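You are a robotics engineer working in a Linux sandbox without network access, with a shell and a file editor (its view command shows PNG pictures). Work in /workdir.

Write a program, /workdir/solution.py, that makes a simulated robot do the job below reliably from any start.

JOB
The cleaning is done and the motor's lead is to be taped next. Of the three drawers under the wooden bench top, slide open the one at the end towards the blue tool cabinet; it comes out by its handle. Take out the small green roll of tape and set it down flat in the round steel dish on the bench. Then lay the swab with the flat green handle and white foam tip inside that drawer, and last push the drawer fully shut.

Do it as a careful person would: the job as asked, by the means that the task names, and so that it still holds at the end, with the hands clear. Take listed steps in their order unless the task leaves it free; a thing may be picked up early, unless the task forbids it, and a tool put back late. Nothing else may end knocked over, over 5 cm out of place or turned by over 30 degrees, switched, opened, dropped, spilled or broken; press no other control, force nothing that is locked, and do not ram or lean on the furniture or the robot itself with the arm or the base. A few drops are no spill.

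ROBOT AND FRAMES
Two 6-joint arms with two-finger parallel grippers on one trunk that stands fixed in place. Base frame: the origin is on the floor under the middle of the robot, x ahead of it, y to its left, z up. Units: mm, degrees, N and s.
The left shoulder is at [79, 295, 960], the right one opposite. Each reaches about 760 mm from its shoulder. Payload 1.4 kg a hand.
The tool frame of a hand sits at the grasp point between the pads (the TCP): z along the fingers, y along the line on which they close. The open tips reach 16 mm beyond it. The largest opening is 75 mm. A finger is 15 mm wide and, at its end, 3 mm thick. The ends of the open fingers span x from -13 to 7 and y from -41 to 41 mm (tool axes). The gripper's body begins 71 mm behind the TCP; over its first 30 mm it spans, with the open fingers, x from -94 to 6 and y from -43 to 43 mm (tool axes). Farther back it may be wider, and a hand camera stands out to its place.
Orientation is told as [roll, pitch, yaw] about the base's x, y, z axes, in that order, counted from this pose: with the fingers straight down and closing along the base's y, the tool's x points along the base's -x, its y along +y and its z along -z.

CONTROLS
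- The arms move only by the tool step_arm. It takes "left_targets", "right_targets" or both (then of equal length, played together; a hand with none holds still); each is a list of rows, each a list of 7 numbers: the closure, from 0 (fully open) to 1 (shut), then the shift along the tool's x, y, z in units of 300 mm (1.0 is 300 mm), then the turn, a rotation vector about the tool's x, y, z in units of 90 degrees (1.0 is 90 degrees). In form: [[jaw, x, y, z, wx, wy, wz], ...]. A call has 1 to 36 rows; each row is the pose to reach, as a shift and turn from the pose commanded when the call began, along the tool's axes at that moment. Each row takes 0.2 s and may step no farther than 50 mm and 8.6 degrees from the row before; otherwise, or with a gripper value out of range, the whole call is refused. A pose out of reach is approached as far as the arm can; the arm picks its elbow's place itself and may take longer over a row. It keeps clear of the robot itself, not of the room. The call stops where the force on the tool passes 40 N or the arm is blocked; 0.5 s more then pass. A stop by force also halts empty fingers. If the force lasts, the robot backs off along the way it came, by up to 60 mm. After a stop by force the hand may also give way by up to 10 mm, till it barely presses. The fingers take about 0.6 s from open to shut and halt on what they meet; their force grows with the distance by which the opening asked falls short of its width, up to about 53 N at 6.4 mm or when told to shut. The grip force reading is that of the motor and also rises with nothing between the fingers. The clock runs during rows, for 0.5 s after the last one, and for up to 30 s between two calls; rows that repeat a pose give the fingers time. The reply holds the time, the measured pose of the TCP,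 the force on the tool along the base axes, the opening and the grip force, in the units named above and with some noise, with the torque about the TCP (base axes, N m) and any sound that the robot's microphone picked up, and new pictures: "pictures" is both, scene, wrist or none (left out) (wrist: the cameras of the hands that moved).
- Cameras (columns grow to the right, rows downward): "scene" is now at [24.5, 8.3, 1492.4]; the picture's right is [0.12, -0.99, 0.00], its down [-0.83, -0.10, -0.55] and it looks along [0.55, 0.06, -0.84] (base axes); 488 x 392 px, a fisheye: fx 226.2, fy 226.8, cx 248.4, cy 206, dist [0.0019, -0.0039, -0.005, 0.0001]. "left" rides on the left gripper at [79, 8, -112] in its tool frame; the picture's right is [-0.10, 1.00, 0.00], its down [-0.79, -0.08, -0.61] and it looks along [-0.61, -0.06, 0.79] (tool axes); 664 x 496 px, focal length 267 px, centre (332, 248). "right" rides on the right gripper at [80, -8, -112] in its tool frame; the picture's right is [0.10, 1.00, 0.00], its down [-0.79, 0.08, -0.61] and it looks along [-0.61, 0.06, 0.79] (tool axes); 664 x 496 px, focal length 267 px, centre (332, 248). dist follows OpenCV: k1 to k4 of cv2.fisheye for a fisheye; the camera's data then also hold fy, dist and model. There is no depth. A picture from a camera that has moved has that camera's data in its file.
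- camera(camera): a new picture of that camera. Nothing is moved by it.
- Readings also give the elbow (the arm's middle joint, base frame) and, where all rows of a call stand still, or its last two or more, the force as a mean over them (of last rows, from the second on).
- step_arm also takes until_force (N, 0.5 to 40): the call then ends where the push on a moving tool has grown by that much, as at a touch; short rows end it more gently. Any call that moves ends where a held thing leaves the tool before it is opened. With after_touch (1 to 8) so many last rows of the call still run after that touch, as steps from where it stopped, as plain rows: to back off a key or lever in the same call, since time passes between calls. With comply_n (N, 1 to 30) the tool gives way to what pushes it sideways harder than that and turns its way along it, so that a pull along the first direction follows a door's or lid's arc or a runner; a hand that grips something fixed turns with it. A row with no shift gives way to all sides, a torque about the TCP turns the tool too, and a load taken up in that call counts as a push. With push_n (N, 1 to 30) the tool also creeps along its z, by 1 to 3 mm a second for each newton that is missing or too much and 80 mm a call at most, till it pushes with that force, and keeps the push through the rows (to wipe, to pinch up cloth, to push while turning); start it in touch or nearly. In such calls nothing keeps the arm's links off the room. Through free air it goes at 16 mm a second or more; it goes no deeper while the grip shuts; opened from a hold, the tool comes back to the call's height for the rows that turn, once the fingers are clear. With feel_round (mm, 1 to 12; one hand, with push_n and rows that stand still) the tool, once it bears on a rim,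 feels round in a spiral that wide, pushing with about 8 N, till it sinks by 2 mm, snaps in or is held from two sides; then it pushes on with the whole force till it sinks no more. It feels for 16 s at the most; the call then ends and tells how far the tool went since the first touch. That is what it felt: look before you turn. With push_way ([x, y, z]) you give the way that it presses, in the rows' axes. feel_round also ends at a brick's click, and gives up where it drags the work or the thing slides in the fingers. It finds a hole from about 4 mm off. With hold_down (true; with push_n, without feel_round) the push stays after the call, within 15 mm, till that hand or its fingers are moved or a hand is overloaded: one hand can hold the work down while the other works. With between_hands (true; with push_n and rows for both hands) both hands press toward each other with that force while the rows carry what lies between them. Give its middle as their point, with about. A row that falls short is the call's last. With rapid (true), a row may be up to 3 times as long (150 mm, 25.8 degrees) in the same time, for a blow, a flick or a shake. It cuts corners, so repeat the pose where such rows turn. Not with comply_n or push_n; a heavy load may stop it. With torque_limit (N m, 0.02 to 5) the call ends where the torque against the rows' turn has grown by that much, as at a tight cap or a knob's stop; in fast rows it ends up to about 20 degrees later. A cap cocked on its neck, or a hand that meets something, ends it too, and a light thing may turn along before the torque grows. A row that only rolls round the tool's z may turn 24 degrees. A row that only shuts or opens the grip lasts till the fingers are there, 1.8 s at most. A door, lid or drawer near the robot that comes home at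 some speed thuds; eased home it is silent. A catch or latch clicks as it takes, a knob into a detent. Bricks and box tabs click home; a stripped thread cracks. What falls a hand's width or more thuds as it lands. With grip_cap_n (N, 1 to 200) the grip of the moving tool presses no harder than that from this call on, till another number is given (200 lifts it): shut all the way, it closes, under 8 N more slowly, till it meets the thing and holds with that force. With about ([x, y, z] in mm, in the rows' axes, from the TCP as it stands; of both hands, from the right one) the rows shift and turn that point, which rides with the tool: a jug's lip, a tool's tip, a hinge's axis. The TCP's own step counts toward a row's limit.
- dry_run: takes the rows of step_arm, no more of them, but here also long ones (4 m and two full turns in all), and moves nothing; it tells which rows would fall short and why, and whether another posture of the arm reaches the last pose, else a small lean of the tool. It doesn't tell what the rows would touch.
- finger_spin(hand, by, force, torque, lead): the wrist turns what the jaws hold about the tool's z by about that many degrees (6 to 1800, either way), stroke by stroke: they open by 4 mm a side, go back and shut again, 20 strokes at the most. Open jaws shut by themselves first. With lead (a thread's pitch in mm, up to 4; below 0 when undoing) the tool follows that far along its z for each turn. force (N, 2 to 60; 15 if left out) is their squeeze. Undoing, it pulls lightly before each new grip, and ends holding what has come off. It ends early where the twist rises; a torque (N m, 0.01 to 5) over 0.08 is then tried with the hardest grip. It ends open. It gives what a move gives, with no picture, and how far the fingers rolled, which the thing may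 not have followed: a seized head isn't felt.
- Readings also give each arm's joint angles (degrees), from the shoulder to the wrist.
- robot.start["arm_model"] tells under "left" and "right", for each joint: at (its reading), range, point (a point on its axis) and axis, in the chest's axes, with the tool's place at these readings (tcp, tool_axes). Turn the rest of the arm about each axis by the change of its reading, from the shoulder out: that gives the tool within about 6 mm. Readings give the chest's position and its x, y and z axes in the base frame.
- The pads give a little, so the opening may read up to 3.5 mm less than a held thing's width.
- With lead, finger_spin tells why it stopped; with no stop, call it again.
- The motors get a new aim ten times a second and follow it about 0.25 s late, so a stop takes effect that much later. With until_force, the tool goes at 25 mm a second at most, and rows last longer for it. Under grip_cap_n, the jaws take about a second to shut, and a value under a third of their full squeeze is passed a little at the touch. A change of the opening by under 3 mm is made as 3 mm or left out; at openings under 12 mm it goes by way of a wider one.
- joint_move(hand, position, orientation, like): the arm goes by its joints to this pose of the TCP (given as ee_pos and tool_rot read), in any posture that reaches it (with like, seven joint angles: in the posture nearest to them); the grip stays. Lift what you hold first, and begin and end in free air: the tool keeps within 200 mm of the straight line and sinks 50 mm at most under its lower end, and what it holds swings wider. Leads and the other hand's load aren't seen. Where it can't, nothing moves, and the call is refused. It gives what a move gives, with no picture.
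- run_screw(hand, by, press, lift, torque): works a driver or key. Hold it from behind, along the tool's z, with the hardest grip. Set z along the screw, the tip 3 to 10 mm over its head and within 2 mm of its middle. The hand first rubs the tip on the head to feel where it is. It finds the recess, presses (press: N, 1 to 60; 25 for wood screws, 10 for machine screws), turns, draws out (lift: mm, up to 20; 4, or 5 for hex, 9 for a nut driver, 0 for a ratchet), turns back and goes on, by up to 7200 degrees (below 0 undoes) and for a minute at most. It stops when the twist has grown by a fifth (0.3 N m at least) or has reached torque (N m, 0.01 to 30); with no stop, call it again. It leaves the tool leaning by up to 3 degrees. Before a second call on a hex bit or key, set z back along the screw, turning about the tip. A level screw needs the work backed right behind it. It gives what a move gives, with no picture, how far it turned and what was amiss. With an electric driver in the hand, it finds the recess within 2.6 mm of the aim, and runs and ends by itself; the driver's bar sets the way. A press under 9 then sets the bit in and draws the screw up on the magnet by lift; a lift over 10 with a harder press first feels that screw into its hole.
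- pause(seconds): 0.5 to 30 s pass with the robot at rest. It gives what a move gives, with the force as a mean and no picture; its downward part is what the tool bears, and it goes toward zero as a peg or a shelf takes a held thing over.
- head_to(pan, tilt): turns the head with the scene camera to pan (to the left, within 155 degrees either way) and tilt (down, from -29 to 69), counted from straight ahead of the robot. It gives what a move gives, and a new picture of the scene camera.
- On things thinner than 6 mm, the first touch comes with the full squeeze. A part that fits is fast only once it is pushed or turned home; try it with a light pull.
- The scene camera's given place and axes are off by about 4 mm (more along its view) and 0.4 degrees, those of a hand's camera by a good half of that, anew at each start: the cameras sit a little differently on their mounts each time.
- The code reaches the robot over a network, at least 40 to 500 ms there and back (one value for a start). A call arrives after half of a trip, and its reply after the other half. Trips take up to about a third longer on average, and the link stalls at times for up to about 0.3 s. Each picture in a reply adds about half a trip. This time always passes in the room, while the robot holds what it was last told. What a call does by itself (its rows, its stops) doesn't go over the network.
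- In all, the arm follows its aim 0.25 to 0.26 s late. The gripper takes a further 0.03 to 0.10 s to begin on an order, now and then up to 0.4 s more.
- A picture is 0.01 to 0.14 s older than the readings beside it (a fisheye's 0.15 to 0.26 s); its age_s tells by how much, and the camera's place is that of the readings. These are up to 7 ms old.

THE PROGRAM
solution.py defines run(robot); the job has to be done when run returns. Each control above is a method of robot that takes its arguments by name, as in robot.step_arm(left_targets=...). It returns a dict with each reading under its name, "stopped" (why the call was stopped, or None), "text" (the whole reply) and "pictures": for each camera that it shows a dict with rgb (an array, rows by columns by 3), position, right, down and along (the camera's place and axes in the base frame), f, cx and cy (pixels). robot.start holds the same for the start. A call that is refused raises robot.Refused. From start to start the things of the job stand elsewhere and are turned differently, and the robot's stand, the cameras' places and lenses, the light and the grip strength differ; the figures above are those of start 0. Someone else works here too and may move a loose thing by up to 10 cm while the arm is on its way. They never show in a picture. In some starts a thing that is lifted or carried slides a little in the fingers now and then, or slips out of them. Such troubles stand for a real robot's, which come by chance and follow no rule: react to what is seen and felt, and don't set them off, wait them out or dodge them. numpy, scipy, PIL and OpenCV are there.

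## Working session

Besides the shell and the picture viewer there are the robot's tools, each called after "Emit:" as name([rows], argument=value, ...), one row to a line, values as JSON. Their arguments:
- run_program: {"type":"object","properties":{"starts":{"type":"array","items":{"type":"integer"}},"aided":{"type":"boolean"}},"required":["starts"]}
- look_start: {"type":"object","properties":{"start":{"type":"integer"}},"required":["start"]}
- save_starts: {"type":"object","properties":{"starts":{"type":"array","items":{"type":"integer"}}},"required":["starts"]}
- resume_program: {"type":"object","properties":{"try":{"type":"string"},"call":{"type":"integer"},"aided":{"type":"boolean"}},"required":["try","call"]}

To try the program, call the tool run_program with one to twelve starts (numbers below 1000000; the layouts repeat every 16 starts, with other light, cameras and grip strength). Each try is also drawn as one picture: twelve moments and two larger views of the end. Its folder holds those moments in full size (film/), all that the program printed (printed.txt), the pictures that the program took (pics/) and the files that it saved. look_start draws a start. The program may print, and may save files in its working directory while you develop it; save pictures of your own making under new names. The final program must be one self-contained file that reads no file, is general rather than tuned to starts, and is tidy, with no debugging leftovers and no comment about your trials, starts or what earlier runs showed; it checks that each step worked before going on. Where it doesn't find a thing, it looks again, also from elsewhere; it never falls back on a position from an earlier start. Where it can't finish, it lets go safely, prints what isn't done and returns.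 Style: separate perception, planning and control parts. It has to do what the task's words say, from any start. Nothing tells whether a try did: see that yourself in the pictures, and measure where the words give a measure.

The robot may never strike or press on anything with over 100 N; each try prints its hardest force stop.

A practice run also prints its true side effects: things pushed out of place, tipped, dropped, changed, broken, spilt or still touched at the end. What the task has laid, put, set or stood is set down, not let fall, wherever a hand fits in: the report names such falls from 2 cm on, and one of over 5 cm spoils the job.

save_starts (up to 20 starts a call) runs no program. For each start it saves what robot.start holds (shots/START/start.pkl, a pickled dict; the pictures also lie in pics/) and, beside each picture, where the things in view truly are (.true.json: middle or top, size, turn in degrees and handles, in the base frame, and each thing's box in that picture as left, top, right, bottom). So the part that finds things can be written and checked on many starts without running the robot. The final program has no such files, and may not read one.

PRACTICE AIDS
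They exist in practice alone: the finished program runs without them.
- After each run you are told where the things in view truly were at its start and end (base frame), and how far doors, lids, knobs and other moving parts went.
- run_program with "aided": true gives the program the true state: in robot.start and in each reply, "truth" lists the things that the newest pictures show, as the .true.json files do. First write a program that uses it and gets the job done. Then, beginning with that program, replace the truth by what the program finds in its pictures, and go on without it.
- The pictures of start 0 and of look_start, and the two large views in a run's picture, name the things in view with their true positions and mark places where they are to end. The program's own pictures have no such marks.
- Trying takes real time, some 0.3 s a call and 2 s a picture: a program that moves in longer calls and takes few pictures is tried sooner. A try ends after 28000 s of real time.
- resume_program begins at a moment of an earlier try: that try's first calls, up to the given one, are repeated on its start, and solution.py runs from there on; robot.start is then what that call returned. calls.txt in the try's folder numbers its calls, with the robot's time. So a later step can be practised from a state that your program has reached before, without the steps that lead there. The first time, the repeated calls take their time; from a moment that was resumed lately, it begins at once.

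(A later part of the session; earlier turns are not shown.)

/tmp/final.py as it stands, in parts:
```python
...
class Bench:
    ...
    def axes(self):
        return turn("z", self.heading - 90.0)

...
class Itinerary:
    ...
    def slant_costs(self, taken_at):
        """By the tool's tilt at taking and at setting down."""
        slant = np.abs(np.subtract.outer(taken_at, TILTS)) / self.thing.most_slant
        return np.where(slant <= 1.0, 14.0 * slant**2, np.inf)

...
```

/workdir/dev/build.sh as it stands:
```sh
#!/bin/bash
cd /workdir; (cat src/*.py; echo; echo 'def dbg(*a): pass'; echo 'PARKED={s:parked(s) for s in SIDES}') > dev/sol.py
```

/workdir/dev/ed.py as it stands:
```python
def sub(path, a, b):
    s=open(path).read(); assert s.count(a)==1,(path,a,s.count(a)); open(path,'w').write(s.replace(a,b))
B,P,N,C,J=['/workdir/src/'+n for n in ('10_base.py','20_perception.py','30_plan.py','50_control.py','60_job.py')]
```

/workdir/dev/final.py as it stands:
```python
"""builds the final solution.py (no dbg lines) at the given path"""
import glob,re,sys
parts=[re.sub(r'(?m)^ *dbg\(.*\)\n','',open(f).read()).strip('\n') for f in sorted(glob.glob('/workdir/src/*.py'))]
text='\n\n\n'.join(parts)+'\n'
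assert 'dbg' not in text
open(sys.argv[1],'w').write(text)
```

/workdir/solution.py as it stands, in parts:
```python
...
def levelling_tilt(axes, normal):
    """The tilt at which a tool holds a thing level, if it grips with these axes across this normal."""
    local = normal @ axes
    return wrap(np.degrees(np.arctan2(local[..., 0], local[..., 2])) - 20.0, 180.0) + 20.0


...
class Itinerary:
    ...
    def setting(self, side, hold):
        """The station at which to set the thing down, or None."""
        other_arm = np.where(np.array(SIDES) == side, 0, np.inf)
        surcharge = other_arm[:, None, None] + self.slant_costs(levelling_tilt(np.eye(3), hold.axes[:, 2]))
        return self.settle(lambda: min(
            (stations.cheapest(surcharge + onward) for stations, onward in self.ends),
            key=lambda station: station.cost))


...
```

```bash
sed -n 720,1130p /tmp/final_v25.py
```

```text
        nearest, beyond = self.top_view.look_up(self.distances, points - self.shift)
        outside = beyond > self.top_view.step
        sideways = np.where(outside, np.hypot(np.maximum(nearest, 0), beyond), nearest)
        return column_distance(sideways, points[..., 2] - self.height)

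    def is_in_sight(self, points, radius):
        """Whether the surface was seen all round these points."""
        top = self.top_view
        return top.look_up(top.step * ndimage.distance_transform_edt(top.seen), points)[0] > radius

    def without(self, points, reach):
        """Leaves out the patch around these points of a thing."""
        cleared = np.min([radial_distance(self.top_view.points, point) for point in points], 0) < reach
        return replace(self, covered=ndimage.binary_opening(self.covered & ~cleared))


def filled(mask):
    """A mask without specks, gaps and holes."""
    return ndimage.binary_fill_holes(ndimage.binary_closing(
        np.pad(ndimage.binary_opening(mask), 3), iterations=2))[3:-3, 3:-3]


def bench_clutter(views, bench):
    """Whatever on the bench top does not look like the wood around it."""
    top = bench_top_view(views, bench, 5.0)
    wood = np.nan_to_num(woodenness(top)) > 0.5
    weight = ndimage.gaussian_filter(np.float32(wood), 15.0)[..., None] + 1e-6
    usual = ndimage.gaussian_filter(np.where(wood[..., None], top.colours, 0), (15.0, 15.0, 0)) / weight
    odd = (np.abs(top.colours - usual) / [0.5, 0.2, 0.13]).max(-1) > 1
    left, right = bench.span
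    inside = (top.v > BENCH_EDGE + 14) & (top.u > left + 14) & (top.u < right - 14)
    return Clutter(top, filled(odd & inside), BENCH_TOP + BENCH_CLUTTER_HEIGHT)


def drawer_clutter(views, bench, opened):
    """What is darker than the drawer's floor or of another colour; a blue roll of tape is low."""
    top = drawer_top_view(views, bench, opened, 8.0)
    front = top.v[0, 0]
    inside = (np.abs(top.u) < DRAWER_INNER_HALF - 35) & (top.v > front + 25)
    middle = inside & top.seen & (top.v < front + 170)
    if not middle.any():
        return ()
    change = cv2.blur(top.colours, (3, 3)) - np.median(top.colours[middle], 0)
    dark = change[..., LIGHT] < -0.55
    odd = inside & (dark | (np.abs(change[..., WARMTH]) > 0.24) | (np.abs(change[..., GREEN]) > 0.075))
    blue = (change[..., WARMTH] < -0.12) & (change[..., GREEN] < -0.03) & ~dark
    merit, middle = top.peak(top.mean_under(blue, annulus(42, 54), 54))
    roll = radial_distance(top.points, middle) < (78.0 if merit > 0.5 else 0.0)
    tall = ndimage.binary_opening(filled(odd & ~roll), iterations=3)
    return (Clutter(top, filled(odd & roll), DRAWER_FLOOR + ROLL_HEIGHT),
            Clutter(top, tall, DRAWER_FLOOR + DRAWER_CLUTTER_HEIGHT))


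# ======================================================================================
# Perception: close looks, from a hand's camera
# ======================================================================================
# An outline is a set of points of a thing, their outward directions in the picture, and
# a rule that tells how much a pixel looks like that part of the thing. The poses found
# are where the hand has to be read to meet the thing, whatever the arm's own errors.

FREEDOMS, DROOP_LEVER = 9, 260.0


def outward(pixels):
    """Unit normals of a closed line of pixels."""
    normals = unit((np.roll(pixels, -1, 0) - np.roll(pixels, 1, 0))[:, ::-1] * [1, -1] + 1e-9)
    return normals * np.sign(np.sum(normals * (pixels - pixels.mean(0))))


def silhouette(view, pose, solid, count):
    """Points on the outline of a convex body, closer together where it bends."""
    pixels = view.project(pose.place(solid))
    corners = cv2.convexHull(np.float32(pixels), returnPoints=False)[:, 0]
    corners = np.append(corners, corners[0])
    edges = np.diff(pixels[corners], axis=0)
    lengths = np.linalg.norm(edges, axis=1)
    weights = np.append(0, np.cumsum(lengths * np.where(lengths < 0.1 * lengths.sum(), 3.0, 1.0)))
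    marks = np.linspace(0, weights[-1], count, endpoint=False)
    points = np.stack([np.interp(marks, weights, axis) for axis in solid[corners].T], 1)
    normals = unit(edges[np.searchsorted(weights, marks, "right") - 1, ::-1] * [1, -1] + 1e-9)
    return points, normals * np.sign(np.sum(normals * view.project(pose.place(points))
                                            - normals * pixels.mean(0)))


def straight_edge(view, pose, middle, half, outside, count):
    """Points on an edge that is told by its middle, half of its run and a step to its outside."""
    points = middle + np.outer(np.linspace(-1, 1, count + 2)[1:-1], half)
    start, end, beyond = view.project(pose.place([points[0], points[-1], points[0] + outside]))
    normal = unit((end - start)[::-1] * [1, -1] + 1e-9)
    return points, np.tile(normal * np.sign(normal @ (beyond - start)), (count, 1))


def colours_across(view, pixels, normals):
    """The colours just inside and just outside an edge."""
    return view.sample(pixels - 1.5 * normals), view.sample(pixels + 1.5 * normals)


def greenness(colours):
    """By how much green outdoes both red and blue."""
    return colours[..., GREEN] - np.abs(colours[..., WARMTH]) / 2


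def tape_outline(view, pose):
    """Both edges of the green face in view, which pales in a glare, and the foot and sides of the wall."""
    face = np.copysign(TAPE_HEIGHT / 2, (view.position - pose.position) @ pose.axes[:, 2])
    rings = [circle(TAPE_RADIUS, face), circle(TAPE_CORE, face, 24)]
    wall, wall_normals = silhouette(view, pose, TAPE_SOLID, 48)
    low = np.abs(wall[:, 2] - face) > 1
    normals = np.vstack([sign * outward(view.project(pose.place(ring)))
                         for ring, sign in zip(rings, (1, -1))] + [wall_normals[low]])

    def likeness(pixels):
        inner, outer = colours_across(view, pixels, normals)
        step, glare = inner - outer, ramp(inner[..., LIGHT], 5.1, 5.3)
        darker_wall = 0.5 * step[..., LIGHT] * ramp(outer[..., GREEN], 0.02, 0.12)
        bluer_sheen = -glare * step[..., WARMTH]
        contrast = np.max([greenness(inner) - greenness(outer), darker_wall, bluer_sheen], 0)
        return soft(contrast, 0.15) * ramp(inner[..., GREEN] + 0.04 * glare, 0.02, 0.1)
    return np.vstack(rings + [wall[low]]), normals, likeness


def swab_outline(view, pose):
    """The green handle and the white foam tip, as far as the nearer does not hide the other."""
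    points, normals = map(np.vstack, zip(silhouette(view, pose, SWAB_HANDLE_SOLID, 80),
                                         silhouette(view, pose, SWAB_FOAM_SOLID, 40)))
    pixels, is_foam = view.project(pose.place(points)), np.arange(len(points)) >= 80
    near = is_foam == ((view.position - pose.position) @ pose.axes[:, 0] > SWAB_NECK)
    shows = near | (((pixels[:, None] - pixels[near]) * normals[near]).sum(-1).max(1) > 1.0)
    points, normals, is_foam = points[shows], normals[shows], is_foam[shows]

    def likeness(pixels):
        inner, outer = colours_across(view, pixels, normals)
        step = inner - outer
        whiter = np.maximum(soft(-step[..., WARMTH], 0.1), soft(-step[..., GREEN], 0.1))
        foam = (0.65 * whiter + 0.35 * soft(step[..., LIGHT], 0.2)) * ramp(inner[..., GREEN], 0.2, 0.1)
        return np.where(is_foam, foam, soft(greenness(inner) - greenness(outer), 0.12))
    return points, normals, likeness


def dish_outline(view, pose):
    """The rim, inside which the steel is greyer than the wood around the dish."""
    rim = circle(DISH_RADIUS, DISH_HEIGHT, 72)
    normals = outward(view.project(pose.place(rim)))
    rings = np.vstack([circle(size * DISH_RADIUS) for size in (1.5, 2.0, 2.5)])
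    around = view.sample(view.project(pose.place(rings)))[:, WARMTH]
    wood = np.nanpercentile(around, 70) if np.isfinite(around).any() else np.nan

    def likeness(pixels):
        inner, outer = colours_across(view, pixels, normals)
        step = inner - outer
        return ((0.75 * soft(-step[..., WARMTH], 0.1) + 0.35 * soft(np.abs(step[..., LIGHT]), 0.2))
                * ramp(wood - inner[..., WARMTH], 0.03, 0.15))
    return rim, normals, likeness


def front_outline(view, pose):
    """The steel bar, the white label and the lower edge of the drawer's dark blue front."""
    across, _, up = np.eye(3)
    flank = HANDLE_RADIUS * unit(np.cross(across, (view.position - pose.position) @ pose.axes))
    label, (half_width, half_height) = np.array([0.0, DRAWER_FRONT, LABEL_Z - HANDLE_Z]), LABEL_HALF
    edges = [([0.0, DRAWER_FRONT, FRONT_LOW - HANDLE_Z], 110.0 * across, up, 20)]
    for sign in (-1, 1):
        edges += [(sign * flank, 52.0 * across, sign * flank, 14),
                  (label + sign * half_height * up, half_width * across, sign * up, 14),
                  (label + sign * half_width * across, half_height * up, sign * across, 8)]
    points, normals = map(np.vstack, zip(*(straight_edge(view, pose, *edge) for edge in edges)))

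    def likeness(pixels):
        inner, outer = colours_across(view, pixels, normals)
        step = inner - outer
        return 0.7 * soft(step[..., LIGHT], 0.3) + 0.5 * soft(step[..., WARMTH], 0.15)
    return points, normals, likeness


def fingers_outline(view, tool):
    """The inner and outer edges of the open fingers, against whatever lies behind them."""
    flanks = np.array([([-25.0, 38.3, -6.0], [-13.0, 1.05, -14.0], [0.0, -1.0, 0.0]),
                       ([6.0, 49.0, -21.0], [0.0, 3.6, -9.0], [0.0, 1.0, 0.0])])
    edges = [flank * [1, sign, 1] for flank in flanks for sign in (-1, 1)]
    points, normals = map(np.vstack, zip(*(straight_edge(view, tool, *edge, 16) for edge in edges)))

    def likeness(pixels):
        step = np.abs(np.subtract(*colours_across(view, pixels, normals)))
        return 0.7 * soft(step[..., LIGHT], 0.4) + 0.5 * soft(step[..., WARMTH], 0.2)
    return points, normals, likeness


def rough_matches(view, outline, pose_of, reach, count):
    """The best of the outlines of some likely poses, each tried at shifts across the picture."""
    guess = pose_of(np.zeros(FREEDOMS))
    pixel = max((guess.position - view.position) @ view.axes[:, 2], 80.0) / view.focal[0]
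    steps = 3.0 * np.arange(-int(reach / pixel / 3), int(reach / pixel / 3) + 1)
    shifts = np.stack(np.meshgrid(steps, steps), -1).reshape(-1, 2)
    remoteness = np.linalg.norm(shifts, axis=1) * pixel / reach
    shifts, remoteness = shifts[remoteness <= 1], remoteness[remoteness <= 1]
    matches, spreads = [], np.linspace(0, 1, 12 * count)[:, None]**0.25
    for values in spreads * np.random.default_rng(0).normal(size=(len(spreads), FREEDOMS)):
        pose = pose_of(values)
        points, _, likeness = outline(view, pose)
        pixels = (view.project(pose.place(points)) - view.project(pose.position)
                  + view.project(guess.position) + shifts[:, None])
        score = np.nan_to_num(likeness(pixels)).mean(1) - 0.04 * remoteness**2
        matches.append((score.max(), values, points, pixels[score.argmax()]))

    def misses(tried, points, pixels):
        return np.append(0.3 * (view.project(pose_of(tried).place(points)) - pixels), tried)

    return [optimize.least_squares(misses, values, args=(points, pixels), max_nfev=5).x
            for _, values, points, pixels in sorted(matches, key=lambda match: -match[0])[:count]]


def refine_match(view, outline, pose_of, values):
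    """Draws an outline to the edges near it: its merit, the share that agrees, and the values."""
    for span in (8.0, 5.0, 3.5, 2.5):
        points, normals, likeness = outline(view, pose_of(values))
        pixels = view.project(pose_of(values).place(points))
        offsets = np.arange(-span, span + 0.1, 0.25)
        scores = likeness(pixels + offsets[:, None, None] * normals)
        seen = np.isfinite(scores).all(0)
        scores = np.nan_to_num(scores) - 0.03 * (offsets[:, None] / span)**2
        found = pixels + offsets[scores.argmax(0), None] * normals
        good = seen & (scores.max(0) > 0.3)
        if good.sum() < 10:
            return -1.0, 0.0, values

        def misses(tried):
            return ((view.project(pose_of(tried).place(points)) - found) * normals).sum(1)

        values = optimize.least_squares(
            lambda tried: np.append(0.4 * span * np.arctan(misses(tried)[good] / (0.5 * span)), tried),
            values, max_nfev=10).x
    agrees = good & (np.abs(misses(values)) < 1.5)
    count = max(seen.sum(), 0.4 * len(seen))
    return scores.max(0)[agrees].sum() / count - 0.004 * values @ values, agrees.sum() / count, values


def fit_outline(view, outline, pose_of, reach, least_share=0.5, tries=4):
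    """The values that fit the picture, or None; pose_of makes a pose of values of unit spread."""
    matches = [refine_match(view, outline, pose_of, values)
               for values in rough_matches(view, outline, pose_of, reach, tries)]
    _, agreeing, values = max(matches, key=lambda match: match[0])
    return values if agreeing > least_share else None


def camera_error(picture, tool):
    """By how much a hand's camera is told to sit amiss, in the tool's axes, as its open fingers show."""
    def pose_of(values):
        return tool.shifted(tool.axes @ values[:3] * 2.3)

    values = fit_outline(View(picture), fingers_outline, pose_of, 9.0, 0.6)
    return np.zeros(3) if values is None else pose_of(values).relative_to(tool).position


@dataclass(frozen=True)
class Sighting:
    """Where a thing lies for one hand, and the turn by which that hand is read askew."""
    pose: Pose
    skew: np.ndarray = field(default_factory=lambda: np.eye(3))

    def as_seen_from(self, tool):
        return self.pose.turned(self.skew, tool.position)


def sight(view, tool, outline, expected, doubt=1.0, spin=0.0, lean=0.0):
    """A new sighting of a thing near an expected one, or None.

    The hand droops about a point behind it. The thing may lie aside, spun or leaning."""
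    guess = expected.as_seen_from(tool)
    pivot = tool.position - DROOP_LEVER * tool.axes[:, 2] * [1, 1, 0]

    def droop(values):
        return rotation_matrix(doubt * 3.5 * values[:3])

    def pose_of(values):
        lying = Pose(guess.position + doubt * values[3:6] * [12.0, 12.0, 4.0 + 0.5 * lean],
                     guess.axes @ rotation_matrix(doubt * values[6:] * [lean, lean, spin]))
        return lying.turned(droop(values), pivot)

    values = fit_outline(view, outline, pose_of, 45.0 * doubt, 0.5 + 0.01 * lean)
    if values is None:
        return None
    skew = droop(values) @ expected.skew
    return Sighting(pose_of(values).turned(skew.T, tool.position), skew)


def sight_held(view, tool, thing, hold):
    """How the tape sits between the pads, which let it slide and turn only along them, or None.

    Seen edge-on, it does not show how far from the camera it is."""
    def pose_of(values):
        return Pose(tool.place(thing.centred(hold.position) + values[:3] * [5.0, 1.2, 5.0]),
                    tool.axes @ rotation_matrix(values[3:6] * [2.5, 8.0, 2.5]) @ hold.axes)

    values = fit_outline(view, thing.outline, pose_of, 14.0)
    if values is None:
        return None
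    tape = pose_of(values)
    is_edge_on = abs((view.position - tape.position) @ tape.axes[:, 2]) < TAPE_HEIGHT / 2 + 6.0
    return None if is_edge_on else tape.relative_to(tool)


def search_dish(view, tool, expected):
    """Looks for the dish at its expected place and then in a ring around it."""
    for shift in (np.zeros(3), *circle(75.0, count=7)):
        seen = sight(view, tool, dish_outline, replace(expected, pose=expected.pose.shifted(shift)))
        seen = seen and sight(view, tool, dish_outline, seen, doubt=0.4)
        if seen and -20.0 < seen.pose.position[2] - BENCH_TOP < 50.0:
            return seen
    return None


def search_tape(view, place):
    """The pose of the largest green patch, if that is the tape in any attitude near a place, or None."""
    labels, count = ndimage.label(ndimage.binary_opening(greenness(view.colours) > 0.12, iterations=2))
    if not count:
        return None
    patch = np.argwhere(labels == 1 + np.bincount(labels.ravel())[1:].argmax())[:, ::-1]
    rays = np.array([view.ray(pixel) for pixel in cv2.convexHull(np.int32(patch))[:, 0]])
    ends = rays[list(divmod((rays @ rays.T).argmin(), len(rays)))]
    middle = view.position + ends.mean(0) * 2 * TAPE_RADIUS / np.linalg.norm(ends[0] - ends[1])

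    def pose_of(values):
        return Pose(middle + 8.0 * values[:3], view.axes @ rotation_matrix(values[3:6] * [50, 50, 0]))

    values = fit_outline(view, tape_outline, pose_of, 15.0, 0.65, tries=24)
    if values is None or np.linalg.norm(pose_of(values).position - place) > 110.0:
        return None
    return come_to_rest(pose_of(values))


def come_to_rest(tape):
    """A sighted pose of the tape, level if it is nearly so, and on the surface if it is near that."""
    normal = tape.axes[:, 2] * np.sign(tape.axes[2, 2])
    lean = np.degrees(np.arccos(normal[2]))
    axes = turn("z", heading_of(normal)) @ turn("y", lean if lean > 12.0 else 0.0)
    gap = tape.position[2] + (TAPE_SOLID @ axes[2]).min() - surface_under(tape.position)
    return Pose(tape.position - (gap if gap < 28.0 else 0.0) * UP, axes)


def tape_in_dish(view, tool, expected):
    """Whether the tape lies flat on the floor of the dish; None if the picture does not tell."""
    dish = sight(view, tool, dish_outline, expected, doubt=0.5)
    if dish is None:
        return None
    middle = replace(dish, pose=dish.pose.shifted((DISH_FLOOR + TAPE_HEIGHT / 2) * UP))
    tape = sight(view, tool, tape_outline, middle, doubt=0.8, lean=8.0)
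    if tape is None:
        return None
    lying = tape.as_seen_from(tool).relative_to(dish.as_seen_from(tool))
    return bool(np.hypot(*lying.position[:2]) < DISH_RADIUS - TAPE_RADIUS
                and lying.axes[2, 2] > np.cos(np.radians(12.0)))


# ======================================================================================
# Perception: the two loose things
# ======================================================================================

@dataclass(frozen=True, eq=False)
class Thing:
    """A loose thing, with one way to grip it."""
    name: str
    match: Callable          # finds it in a top view
    least_match: float
    seen_at: float           # height at which it shows in a top view
    outline: Callable        # finds it close up
    spin: float              # doubt about its heading
    marks: np.ndarray        # points of it that a hand's camera should see
    balls: np.ndarray        # what it fills
    rest: float              # height of its origin as it lies
    is_round: bool
    width: float             # between the pads
    widest: float            # the same at its widest
    opening: float           # of the fingers that come for it
    gripped_at: np.ndarray   # its origin in the tool frame
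    least_tilt: float        # of the tool that holds it
    most_slant: float        # of itself when it is set down
    most_askew: int = 0      # of itself between the open fingers

    @property
    def headroom(self):
        """The rise of the tool at which the fingertips are clear of it."""
        return 2 * self.rest + 15.0

    def lies_flat(self, pose):
        return pose.axes[2, 2] > 0.99 and pose.position[2] < surface_under(pose.position) + 2 * self.rest

    def centred(self, position):
        """Where the closing pads take its origin from a position in the tool frame."""
        return np.array([position[0], self.gripped_at[1], position[2]])


TAPE = Thing(
    name="tape", match=tape_match, least_match=0.55, seen_at=15.0, outline=tape_outline, spin=0.0,
    marks=circle(TAPE_RADIUS, TAPE_HEIGHT / 2, 10),
    balls=np.vstack([np.c_[circle(TAPE_RADIUS - 5, z, 12), np.full(12, 5.0)] for z in (-4.5, 4.5)]),
    rest=TAPE_HEIGHT / 2, is_round=True, width=2 * TAPE_RADIUS, widest=2 * TAPE_RADIUS,
    opening=FULL_OPENING, gripped_at=np.array([-2.0, 0.0, 9.0]), least_tilt=-30.0, most_slant=30.0)
SWAB = Thing(
    name="swab", match=swab_match, least_match=0.75, seen_at=7.0, outline=swab_outline, spin=5.0,
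    marks=np.outer(np.linspace(-50, 50, 5), [1, 0, 0]) + 4 * UP,
    balls=np.array(list(product(np.linspace(6 - SWAB_HALF, SWAB_HALF - 6, 9), (-4, 4), [0], [6.0]))),
    rest=6.0, is_round=False, width=SWAB_WIDTH, widest=FOAM_WIDTH, opening=44.0,
    gripped_at=np.array([0.0, 0.0, 11.0]), least_tilt=-20.0, most_slant=10.0, most_askew=36)

# In awkward places the tape is gripped by its wall, and the swab from further askew.
OTHER_GRIPS = {
    TAPE: [replace(TAPE, width=TAPE_RADIUS - TAPE_CORE, widest=22.0, opening=40.0, least_tilt=5.0,
                   gripped_at=np.array([0.0, aside, 9.0]), most_slant=15.0) for aside in (-23.0, 23.0)],
    SWAB: [replace(SWAB, opening=FULL_OPENING, most_askew=60)]}
```

```bash
cd /workdir; sed -n '823p;1721p' /tmp/final_v25.py; python3 - <<'E'
import sys; sys.path.insert(0,'dev')
from ed import *
sub(P,'''    """Both edges of the green face in view, which pales in a glare, and the foot and sides of the wall."""''','''    """Both edges of the green face in view, which pales in a glare, and the wall's foot and sides."""''')
sub(N,'''        surcharge = other_arm[:, None, None] + self.slant_costs(levelling_tilt(np.eye(3), hold.axes[:, 2]))
''','''        level_at = levelling_tilt(np.eye(3), hold.axes[:, 2])
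        surcharge = other_arm[:, None, None] + self.slant_costs(level_at)
''')
E
dev/build.sh; cd dev; python3 final.py /tmp/final_v25.py; python3 lint.py /tmp/final_v25.py; awk 'length>105{print FILENAME": "FNR": "length}' /tmp/final_v25.py; cp /tmp/final_v25.py /workdir/solution.py; cp -r /workdir/src /tmp/src_v25; grep -n "dbg\|print(\|open(" /workdir/solution.py; python3 -c "import ast;ast.parse(open('/workdir/solution.py').read())"
```

```text
    """Both edges of the green face in view, which pales in a glare, and the foot and sides of the wall."""
        surcharge = other_arm[:, None, None] + self.slant_costs(levelling_tilt(np.eye(3), hold.axes[:, 2]))
unused run
undefined []
blank runs 0 trailing 0
2502:    print(outcome)
```

Emit:
run_program(starts=[272,273,274,275,276,277,278,279,280,281,282,283])

```text
start 272: the program ran to its end; ended at 301 s after 127 calls; force stops 0; side effects: none; picture: runs/042_start272/film.png
truly, at the start (base frame, mm): right bench drawer middle [750.0, 254.0, 691.0], slid to 0.0 (shut 0.0, open 330.0); steel parts dish middle [691.0, 347.0, 813.0], turned 125.0 degrees; foam swab middle [439.0, 443.0, 806.0], turned -30.0 degrees; middle bench drawer middle [452.0, 551.0, 691.0], slid to 0.0 (shut 0.0, open 330.0); star screwdriver middle [566.0, 615.0, 813.0], turned 45.0 degrees
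truly, at the end (base frame, mm): right bench drawer middle [750.0, 254.0, 691.0], slid to -0.0 (shut 0.0, open 330.0); insulating tape middle [698.0, 347.0, 813.0], turned 113.0 degrees; steel parts dish middle [692.0, 347.0, 813.0], turned 125.0 degrees
truly, parts that move: right bench drawer slides from 0 (shut) to 330 (open) mm: 0 at the start, 0 to 295.4 on the way, -0 at the end; middle bench drawer slides from 0 (shut) to 330 (open) mm: 0 at the start, 0 to 0 on the way, 0 at the end; left bench drawer slides from 0 (shut) to 330 (open) mm: 0 at the start, 0 to 0 on the way, 0 at the end
Done: the tape is in the dish, and the swab is in the shut drawer.

start 273: the program ran to its end; ended at 355 s after 148 calls; force stops 0; side effects: none; picture: runs/042_start273/film.png
truly, at the start (base frame, mm): right bench drawer middle [607.0, 99.0, 691.0], slid to 0.0 (shut 0.0, open 330.0); steel parts dish middle [709.0, 69.0, 813.0], turned -128.0 degrees; foam swab middle [416.0, -4.0, 806.0], turned -179.0 degrees; felt oiler middle [543.0, -133.0, 807.0], turned -132.0 degrees; new belt clip middle [675.0, -273.0, 810.0], turned -135.0 degrees
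truly, at the end (base frame, mm): right bench drawer middle [607.0, 99.0, 691.0], slid to -0.0 (shut 0.0, open 330.0); insulating tape middle [717.0, 66.0, 813.0], turned -44.0 degrees; steel parts dish middle [709.0, 69.0, 813.0], turned -128.0 degrees
truly, parts that move: right bench drawer slides from 0 (shut) to 330 (open) mm: 0 at the start, 0 to 301.4 on the way, -0 at the end; middle bench drawer slides from 0 (shut) to 330 (open) mm: 0 at the start, 0 to 0 on the way, 0 at the end
Done: the tape is in the dish, and the swab is in the shut drawer.

start 274: the program ran to its end; ended at 348 s after 130 calls; force stops 0; side effects: none; picture: runs/042_start274/film.png
truly, at the start (base frame, mm): right bench drawer middle [678.0, -114.0, 691.0], slid to 0.0 (shut 0.0, open 330.0); steel parts dish middle [660.0, -36.0, 813.0], turned -147.0 degrees; foam swab middle [565.0, -174.0, 806.0], turned 41.0 degrees
truly, at the end (base frame, mm): right bench drawer middle [678.0, -114.0, 691.0], slid to -0.0 (shut 0.0, open 330.0); insulating tape middle [663.0, -40.0, 813.0], turned -46.0 degrees; steel parts dish middle [660.0, -36.0, 813.0], turned -147.0 degrees
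truly, parts that move: right bench drawer slides from 0 (shut) to 330 (open) mm: 0 at the start, 0 to 307.8 on the way, -0 at the end; middle bench drawer slides from 0 (shut) to 330 (open) mm: 0 at the start, 0 to 0 on the way, 0 at the end
Done: the tape is in the dish, and the swab is in the shut drawer.

start 275: the program ran to its end; ended at 314 s after 133 calls; force stops 0; side effects: none; picture: runs/042_start275/film.png
truly, at the start (base frame, mm): right bench drawer middle [715.0, 147.0, 691.0], slid to 0.0 (shut 0.0, open 330.0); steel parts dish middle [651.0, 396.0, 813.0], turned -54.0 degrees; foam swab middle [430.0, 235.0, 806.0], turned 114.0 degrees; star screwdriver middle [531.0, 509.0, 813.0], turned 45.0 degrees; middle bench drawer middle [417.0, 445.0, 691.0], slid to 0.0 (shut 0.0, open 330.0); sponge middle [343.0, 767.0, 816.0]; left bench drawer middle [119.0, 743.0, 691.0], slid to 0.0 (shut 0.0, open 330.0)
truly, at the end (base frame, mm): right bench drawer middle [715.0, 147.0, 691.0], slid to -0.0 (shut 0.0, open 330.0); insulating tape middle [660.0, 395.0, 813.0], turned -133.0 degrees; steel parts dish middle [651.0, 396.0, 813.0], turned -54.0 degrees; foam swab middle [711.0, 62.0, 674.0], turned 150.0 degrees; left bench drawer middle [119.0, 743.0, 691.0], slid to 0.0 (shut 0.0, open 330.0)
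truly, parts that move: right bench drawer slides from 0 (shut) to 330 (open) mm: 0 at the start, 0 to 307.9 on the way, -0 at the end; middle bench drawer slides from 0 (shut) to 330 (open) mm: 0 at the start, 0 to 0 on the way, 0 at the end; left bench drawer slides from 0 (shut) to 330 (open) mm: 0 at the start, 0 to 0 on the way, 0 at the end; volts dial turns from 0 (shut) to 240 (open) degrees: 0 at the start, 0 to 0 on the way, 0 at the end
Done: the tape is in the dish, and the swab is in the shut drawer.

start 276: the program ran to its end; ended at 329 s after 133 calls; force stops 0; side effects: none; picture: runs/042_start276/film.png
truly, at the start (base frame, mm): right bench drawer middle [750.0, 254.0, 691.0], slid to 0.0 (shut 0.0, open 330.0); steel parts dish middle [744.0, 482.0, 813.0], turned -162.0 degrees; foam swab middle [708.0, 209.0, 806.0], turned 34.0 degrees; middle bench drawer middle [452.0, 551.0, 691.0], slid to 0.0 (shut 0.0, open 330.0); star screwdriver middle [566.0, 615.0, 813.0], turned 45.0 degrees; motor lead plug middle [512.0, 760.0, 806.0], turned 135.0 degrees; sponge middle [378.0, 873.0, 816.0]
truly, at the end (base frame, mm): right bench drawer middle [750.0, 254.0, 691.0], slid to -0.0 (shut 0.0, open 330.0); insulating tape middle [750.0, 485.0, 813.0], turned -27.0 degrees; steel parts dish middle [744.0, 482.0, 813.0], turned -162.0 degrees
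truly, parts that move: right bench drawer slides from 0 (shut) to 330 (open) mm: 0 at the start, 0 to 290 on the way, -0 at the end; middle bench drawer slides from 0 (shut) to 330 (open) mm: 0 at the start, 0 to 0 on the way, 0 at the end; left bench drawer slides from 0 (shut) to 330 (open) mm: 0 at the start, 0 to 0 on the way, 0 at the end
Done: the tape is in the dish, and the swab is in the shut drawer.

start 277: the program ran to its end; ended at 325 s after 133 calls; force stops 0; side effects: none; picture: runs/042_start277/film.png
truly, at the start (base frame, mm): right bench drawer middle [607.0, -43.0, 691.0], slid to 0.0 (shut 0.0, open 330.0); steel parts dish middle [668.0, -144.0, 813.0], turned 52.0 degrees; foam swab middle [466.0, -181.0, 806.0], turned -129.0 degrees; felt oiler middle [533.0, -284.0, 807.0], turned -132.0 degrees; new belt clip middle [675.0, -414.0, 810.0], turned -135.0 degrees
truly, at the end (base frame, mm): right bench drawer middle [607.0, -43.0, 691.0], slid to -0.0 (shut 0.0, open 330.0); insulating tape middle [672.0, -141.0, 813.0], turned 0.0 degrees; steel parts dish middle [668.0, -143.0, 813.0], turned 52.0 degrees
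truly, parts that move: right bench drawer slides from 0 (shut) to 330 (open) mm: 0 at the start, 0 to 302.5 on the way, -0 at the end; middle bench drawer slides from 0 (shut) to 330 (open) mm: 0 at the start, 0 to 0 on the way, 0 at the end; spray bottle trigger turns from 0 (shut) to 20 (open) degrees: -0 at the start, -0 to -0 on the way, -0 at the end
Done: the tape is in the dish, and the swab is in the shut drawer.

start 278: the program ran to its end; ended at 402 s after 163 calls; force stops 0; side effects: none; picture: runs/042_start278/film.png
truly, at the start (base frame, mm): right bench drawer middle [501.0, 610.0, 691.0], slid to 0.0 (shut 0.0, open 330.0); steel parts dish middle [206.0, 627.0, 813.0], turned -12.0 degrees; foam swab middle [307.0, 497.0, 806.0], turned 11.0 degrees; star screwdriver middle [116.0, 735.0, 813.0], turned 90.0 degrees; middle bench drawer middle [80.0, 610.0, 691.0], slid to 0.0 (shut 0.0, open 330.0); felt oiler middle [426.0, 728.0, 807.0], turned 3.0 degrees; motor pulley middle [100.0, 940.0, 920.0], turned to -0.0 degrees (shut 0.0, open 360.0); carriage motor middle [110.0, 955.0, 859.0], turned 0.0 degrees
truly, at the end (base frame, mm): right bench drawer middle [501.0, 610.0, 691.0], slid to -0.0 (shut 0.0, open 330.0); insulating tape middle [208.0, 634.0, 813.0], turned -137.0 degrees; steel parts dish middle [206.0, 628.0, 813.0], turned -12.0 degrees; sponge middle [-200.0, 785.0, 816.0]; middle bench drawer middle [80.0, 610.0, 691.0], slid to 0.0 (shut 0.0, open 330.0); left bench drawer middle [-341.0, 610.0, 691.0], slid to 0.0 (shut 0.0, open 330.0)
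truly, parts that move: right bench drawer slides from 0 (shut) to 330 (open) mm: 0 at the start, 0 to 292.3 on the way, -0 at the end; middle bench drawer slides from 0 (shut) to 330 (open) mm: 0 at the start, 0 to 0 on the way, 0 at the end; motor pulley turns from 0 (shut) to 360 (open) degrees: -0 at the start, -0 to -0 on the way, -0 at the end; left bench drawer slides from 0 (shut) to 330 (open) mm: 0 at the start, 0 to 0 on the way, 0 at the end
Done: the tape is in the dish, and the swab is in the shut drawer.

start 279: the program ran to its end; ended at 569 s after 213 calls; force stops 0; side effects: none; picture: runs/042_start279/film.png
truly, at the start (base frame, mm): right bench drawer middle [821.0, 183.0, 691.0], slid to 0.0 (shut 0.0, open 330.0); steel parts dish middle [693.0, 356.0, 813.0], turned 142.0 degrees; foam swab middle [574.0, 417.0, 806.0], turned -123.0 degrees
truly, at the end (base frame, mm): right bench drawer middle [821.0, 183.0, 691.0], slid to 0.0 (shut 0.0, open 330.0); insulating tape middle [697.0, 357.0, 813.0], turned 16.0 degrees; steel parts dish middle [693.0, 356.0, 813.0], turned 142.0 degrees
truly, parts that move: right bench drawer slides from 0 (shut) to 330 (open) mm: 0 at the start, 0 to 330 on the way, 0 at the end; middle bench drawer slides from 0 (shut) to 330 (open) mm: 0 at the start, 0 to 0 on the way, 0 at the end; motor pulley turns from 0 (shut) to 360 (open) degrees: -0 at the start, -0 to -0 on the way, -0 at the end; left bench drawer slides from 0 (shut) to 330 (open) mm: 0 at the start, 0 to 0 on the way, 0 at the end; tester power switch turns from -12 (shut) to 12 (open) degrees: -12 at the start, -12 to -12 on the way, -12 at the end; volts dial turns from 0 (shut) to 240 (open) degrees: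 0 at the start, 0 to 0 on the way, 0 at the end
Done: the tape is in the dish, and the swab is in the shut drawer.

start 280: the program ran to its end; ended at 423 s after 159 calls; force stops 0; side effects: none; picture: runs/042_start280/film.png
truly, at the start (base frame, mm): right bench drawer middle [678.0, -184.0, 691.0], slid to 0.0 (shut 0.0, open 330.0); steel parts dish middle [775.0, -199.0, 813.0], turned 61.0 degrees; foam swab middle [515.0, -188.0, 806.0], turned -83.0 degrees; felt oiler middle [665.0, -365.0, 807.0], turned -132.0 degrees
truly, at the end (base frame, mm): right bench drawer middle [678.0, -184.0, 691.0], slid to -0.0 (shut 0.0, open 330.0); insulating tape middle [766.0, -204.0, 813.0], turned -149.0 degrees; steel parts dish middle [775.0, -200.0, 813.0], turned 60.0 degrees
truly, parts that move: right bench drawer slides from 0 (shut) to 330 (open) mm: 0 at the start, 0 to 300.3 on the way, -0 at the end; middle bench drawer slides from 0 (shut) to 330 (open) mm: 0 at the start, 0 to 0 on the way, 0 at the end
Done: the tape is in the dish, and the swab is in the shut drawer.

start 281: the program ran to its end; ended at 456 s after 190 calls; force stops 0; side effects: none; picture: runs/042_start281/film.png
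truly, at the start (base frame, mm): right bench drawer middle [821.0, 41.0, 691.0], slid to 0.0 (shut 0.0, open 330.0); foam swab middle [525.0, 237.0, 806.0], turned 153.0 degrees
truly, at the end (base frame, mm): right bench drawer middle [821.0, 41.0, 691.0], slid to 0.0 (shut 0.0, open 330.0); insulating tape middle [731.0, 169.0, 813.0], turned -42.0 degrees; steel parts dish middle [725.0, 168.0, 813.0], turned 42.0 degrees; foam swab middle [859.0, -67.0, 674.0], turned 150.0 degrees
truly, parts that move: right bench drawer slides from 0 (shut) to 330 (open) mm: 0 at the start, 0 to 304.4 on the way, 0 at the end; middle bench drawer slides from 0 (shut) to 330 (open) mm: 0 at the start, 0 to 0 on the way, 0 at the end; left bench drawer slides from 0 (shut) to 330 (open) mm: 0 at the start, 0 to 0 on the way, 0 at the end
Done: the tape is in the dish, and the swab is in the shut drawer.

start 282: the program ran to its end; ended at 336 s after 134 calls; force stops 0; side effects: none; picture: runs/042_start282/film.png
truly, at the start (base frame, mm): right bench drawer middle [750.0, 254.0, 691.0], slid to 0.0 (shut 0.0, open 330.0); steel parts dish middle [713.0, 496.0, 813.0], turned 20.0 degrees; foam swab middle [611.0, 389.0, 806.0], turned -66.0 degrees; middle bench drawer middle [452.0, 551.0, 691.0], slid to 0.0 (shut 0.0, open 330.0); star screwdriver middle [566.0, 615.0, 813.0], turned 45.0 degrees; motor lead plug middle [512.0, 760.0, 806.0], turned 135.0 degrees; sponge middle [378.0, 873.0, 816.0]
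truly, at the end (base frame, mm): right bench drawer middle [750.0, 254.0, 691.0], slid to -0.0 (shut 0.0, open 330.0); insulating tape middle [720.0, 495.0, 813.0], turned 164.0 degrees; steel parts dish middle [713.0, 496.0, 813.0], turned 20.0 degrees
truly, parts that move: right bench drawer slides from 0 (shut) to 330 (open) mm: 0 at the start, 0 to 293.9 on the way, -0 at the end; middle bench drawer slides from 0 (shut) to 330 (open) mm: 0 at the start, 0 to 0 on the way, 0 at the end; volts dial turns from 0 (shut) to 240 (open) degrees: 0 at the start, 0 to 0 on the way, 0 at the end; left bench drawer slides from 0 (shut) to 330 (open) mm: 0 at the start, 0 to 0 on the way, 0 at the end
Done: the tape is in the dish, and the swab is in the shut drawer.

start 283: the program ran to its end; ended at 537 s after 194 calls; force stops 0; side effects: none; picture: runs/042_start283/film.png
truly, at the start (base frame, mm): right bench drawer middle [678.0, -114.0, 691.0], slid to 0.0 (shut 0.0, open 330.0); steel parts dish middle [690.0, -147.0, 813.0], turned -177.0 degrees; foam swab middle [627.0, -17.0, 806.0], turned -133.0 degrees; felt oiler middle [623.0, -335.0, 807.0], turned -132.0 degrees
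truly, at the end (base frame, mm): right bench drawer middle [678.0, -114.0, 691.0], slid to -0.0 (shut 0.0, open 330.0); insulating tape middle [692.0, -149.0, 813.0], turned 96.0 degrees; steel parts dish middle [690.0, -148.0, 813.0], turned -177.0 degrees
truly, parts that move: right bench drawer slides from 0 (shut) to 330 (open) mm: 0 at the start, 0 to 283.8 on the way, -0 at the end; middle bench drawer slides from 0 (shut) to 330 (open) mm: 0 at the start, 0 to 0 on the way, 0 at the end
Done: the tape is in the dish, and the swab is in the shut drawer.
```

```bash
cd /workdir; cat dev/ends.py; python3 dev/ends.py runs/042_start*; ls runs/042_start283 runs/042_start283/pics | head -70
```

```text
"""last head picture of each run (before shutting), cropped round drawer and dish, beside the end moment"""
import sys,glob,cv2,numpy as np,json
tiles=[]
for d in sys.argv[1:]:
    f=sorted(glob.glob(d+'/pics/*_scene.png'))[-1]
    a=cv2.imread(f)[70:290,140:360]
    a=cv2.resize(np.clip((a/255.)**0.7*255,0,255).astype('uint8'),(400,400),interpolation=cv2.INTER_CUBIC)
    cv2.putText(a,d.split('start')[-1],(5,22),0,0.8,(0,0,255),2)
    tiles.append(a)
while len(tiles)%4: tiles.append(np.zeros_like(tiles[0]))
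cv2.imwrite('/workdir/v.png',np.vstack([np.hstack(tiles[i:i+4]) for i in range(0,len(tiles),4)]))
runs/042_start283:
calls.txt
film
film.png
pics
printed.txt
solution.py

runs/042_start283/pics:
000_left.json
000_left.png
000_right.json
000_right.png
000_scene.json
000_scene.png
007_scene.json
007_scene.png
008_scene.json
008_scene.png
009_scene.json
009_scene.png
013_scene.json
013_scene.png
014_scene.json
014_scene.png
024_left.json
024_left.png
042_scene.json
042_scene.png
047_right.json
047_right.png
051_right.json
051_right.png
083_scene.json
083_scene.png
088_right.json
088_right.png
094_right.json
094_right.png
110_scene.json
110_scene.png
113_right.json
113_right.png
119_right.json
119_right.png
135_right.json
135_right.png
138_right.json
138_right.png
151_right.json
151_right.png
154_scene.json
154_scene.png
159_right.json
159_right.png
166_right.json
166_right.png
172_right.json
172_right.png
200_scene.json
200_scene.png
204_left.json
204_left.png
227_left.json
227_left.png
```

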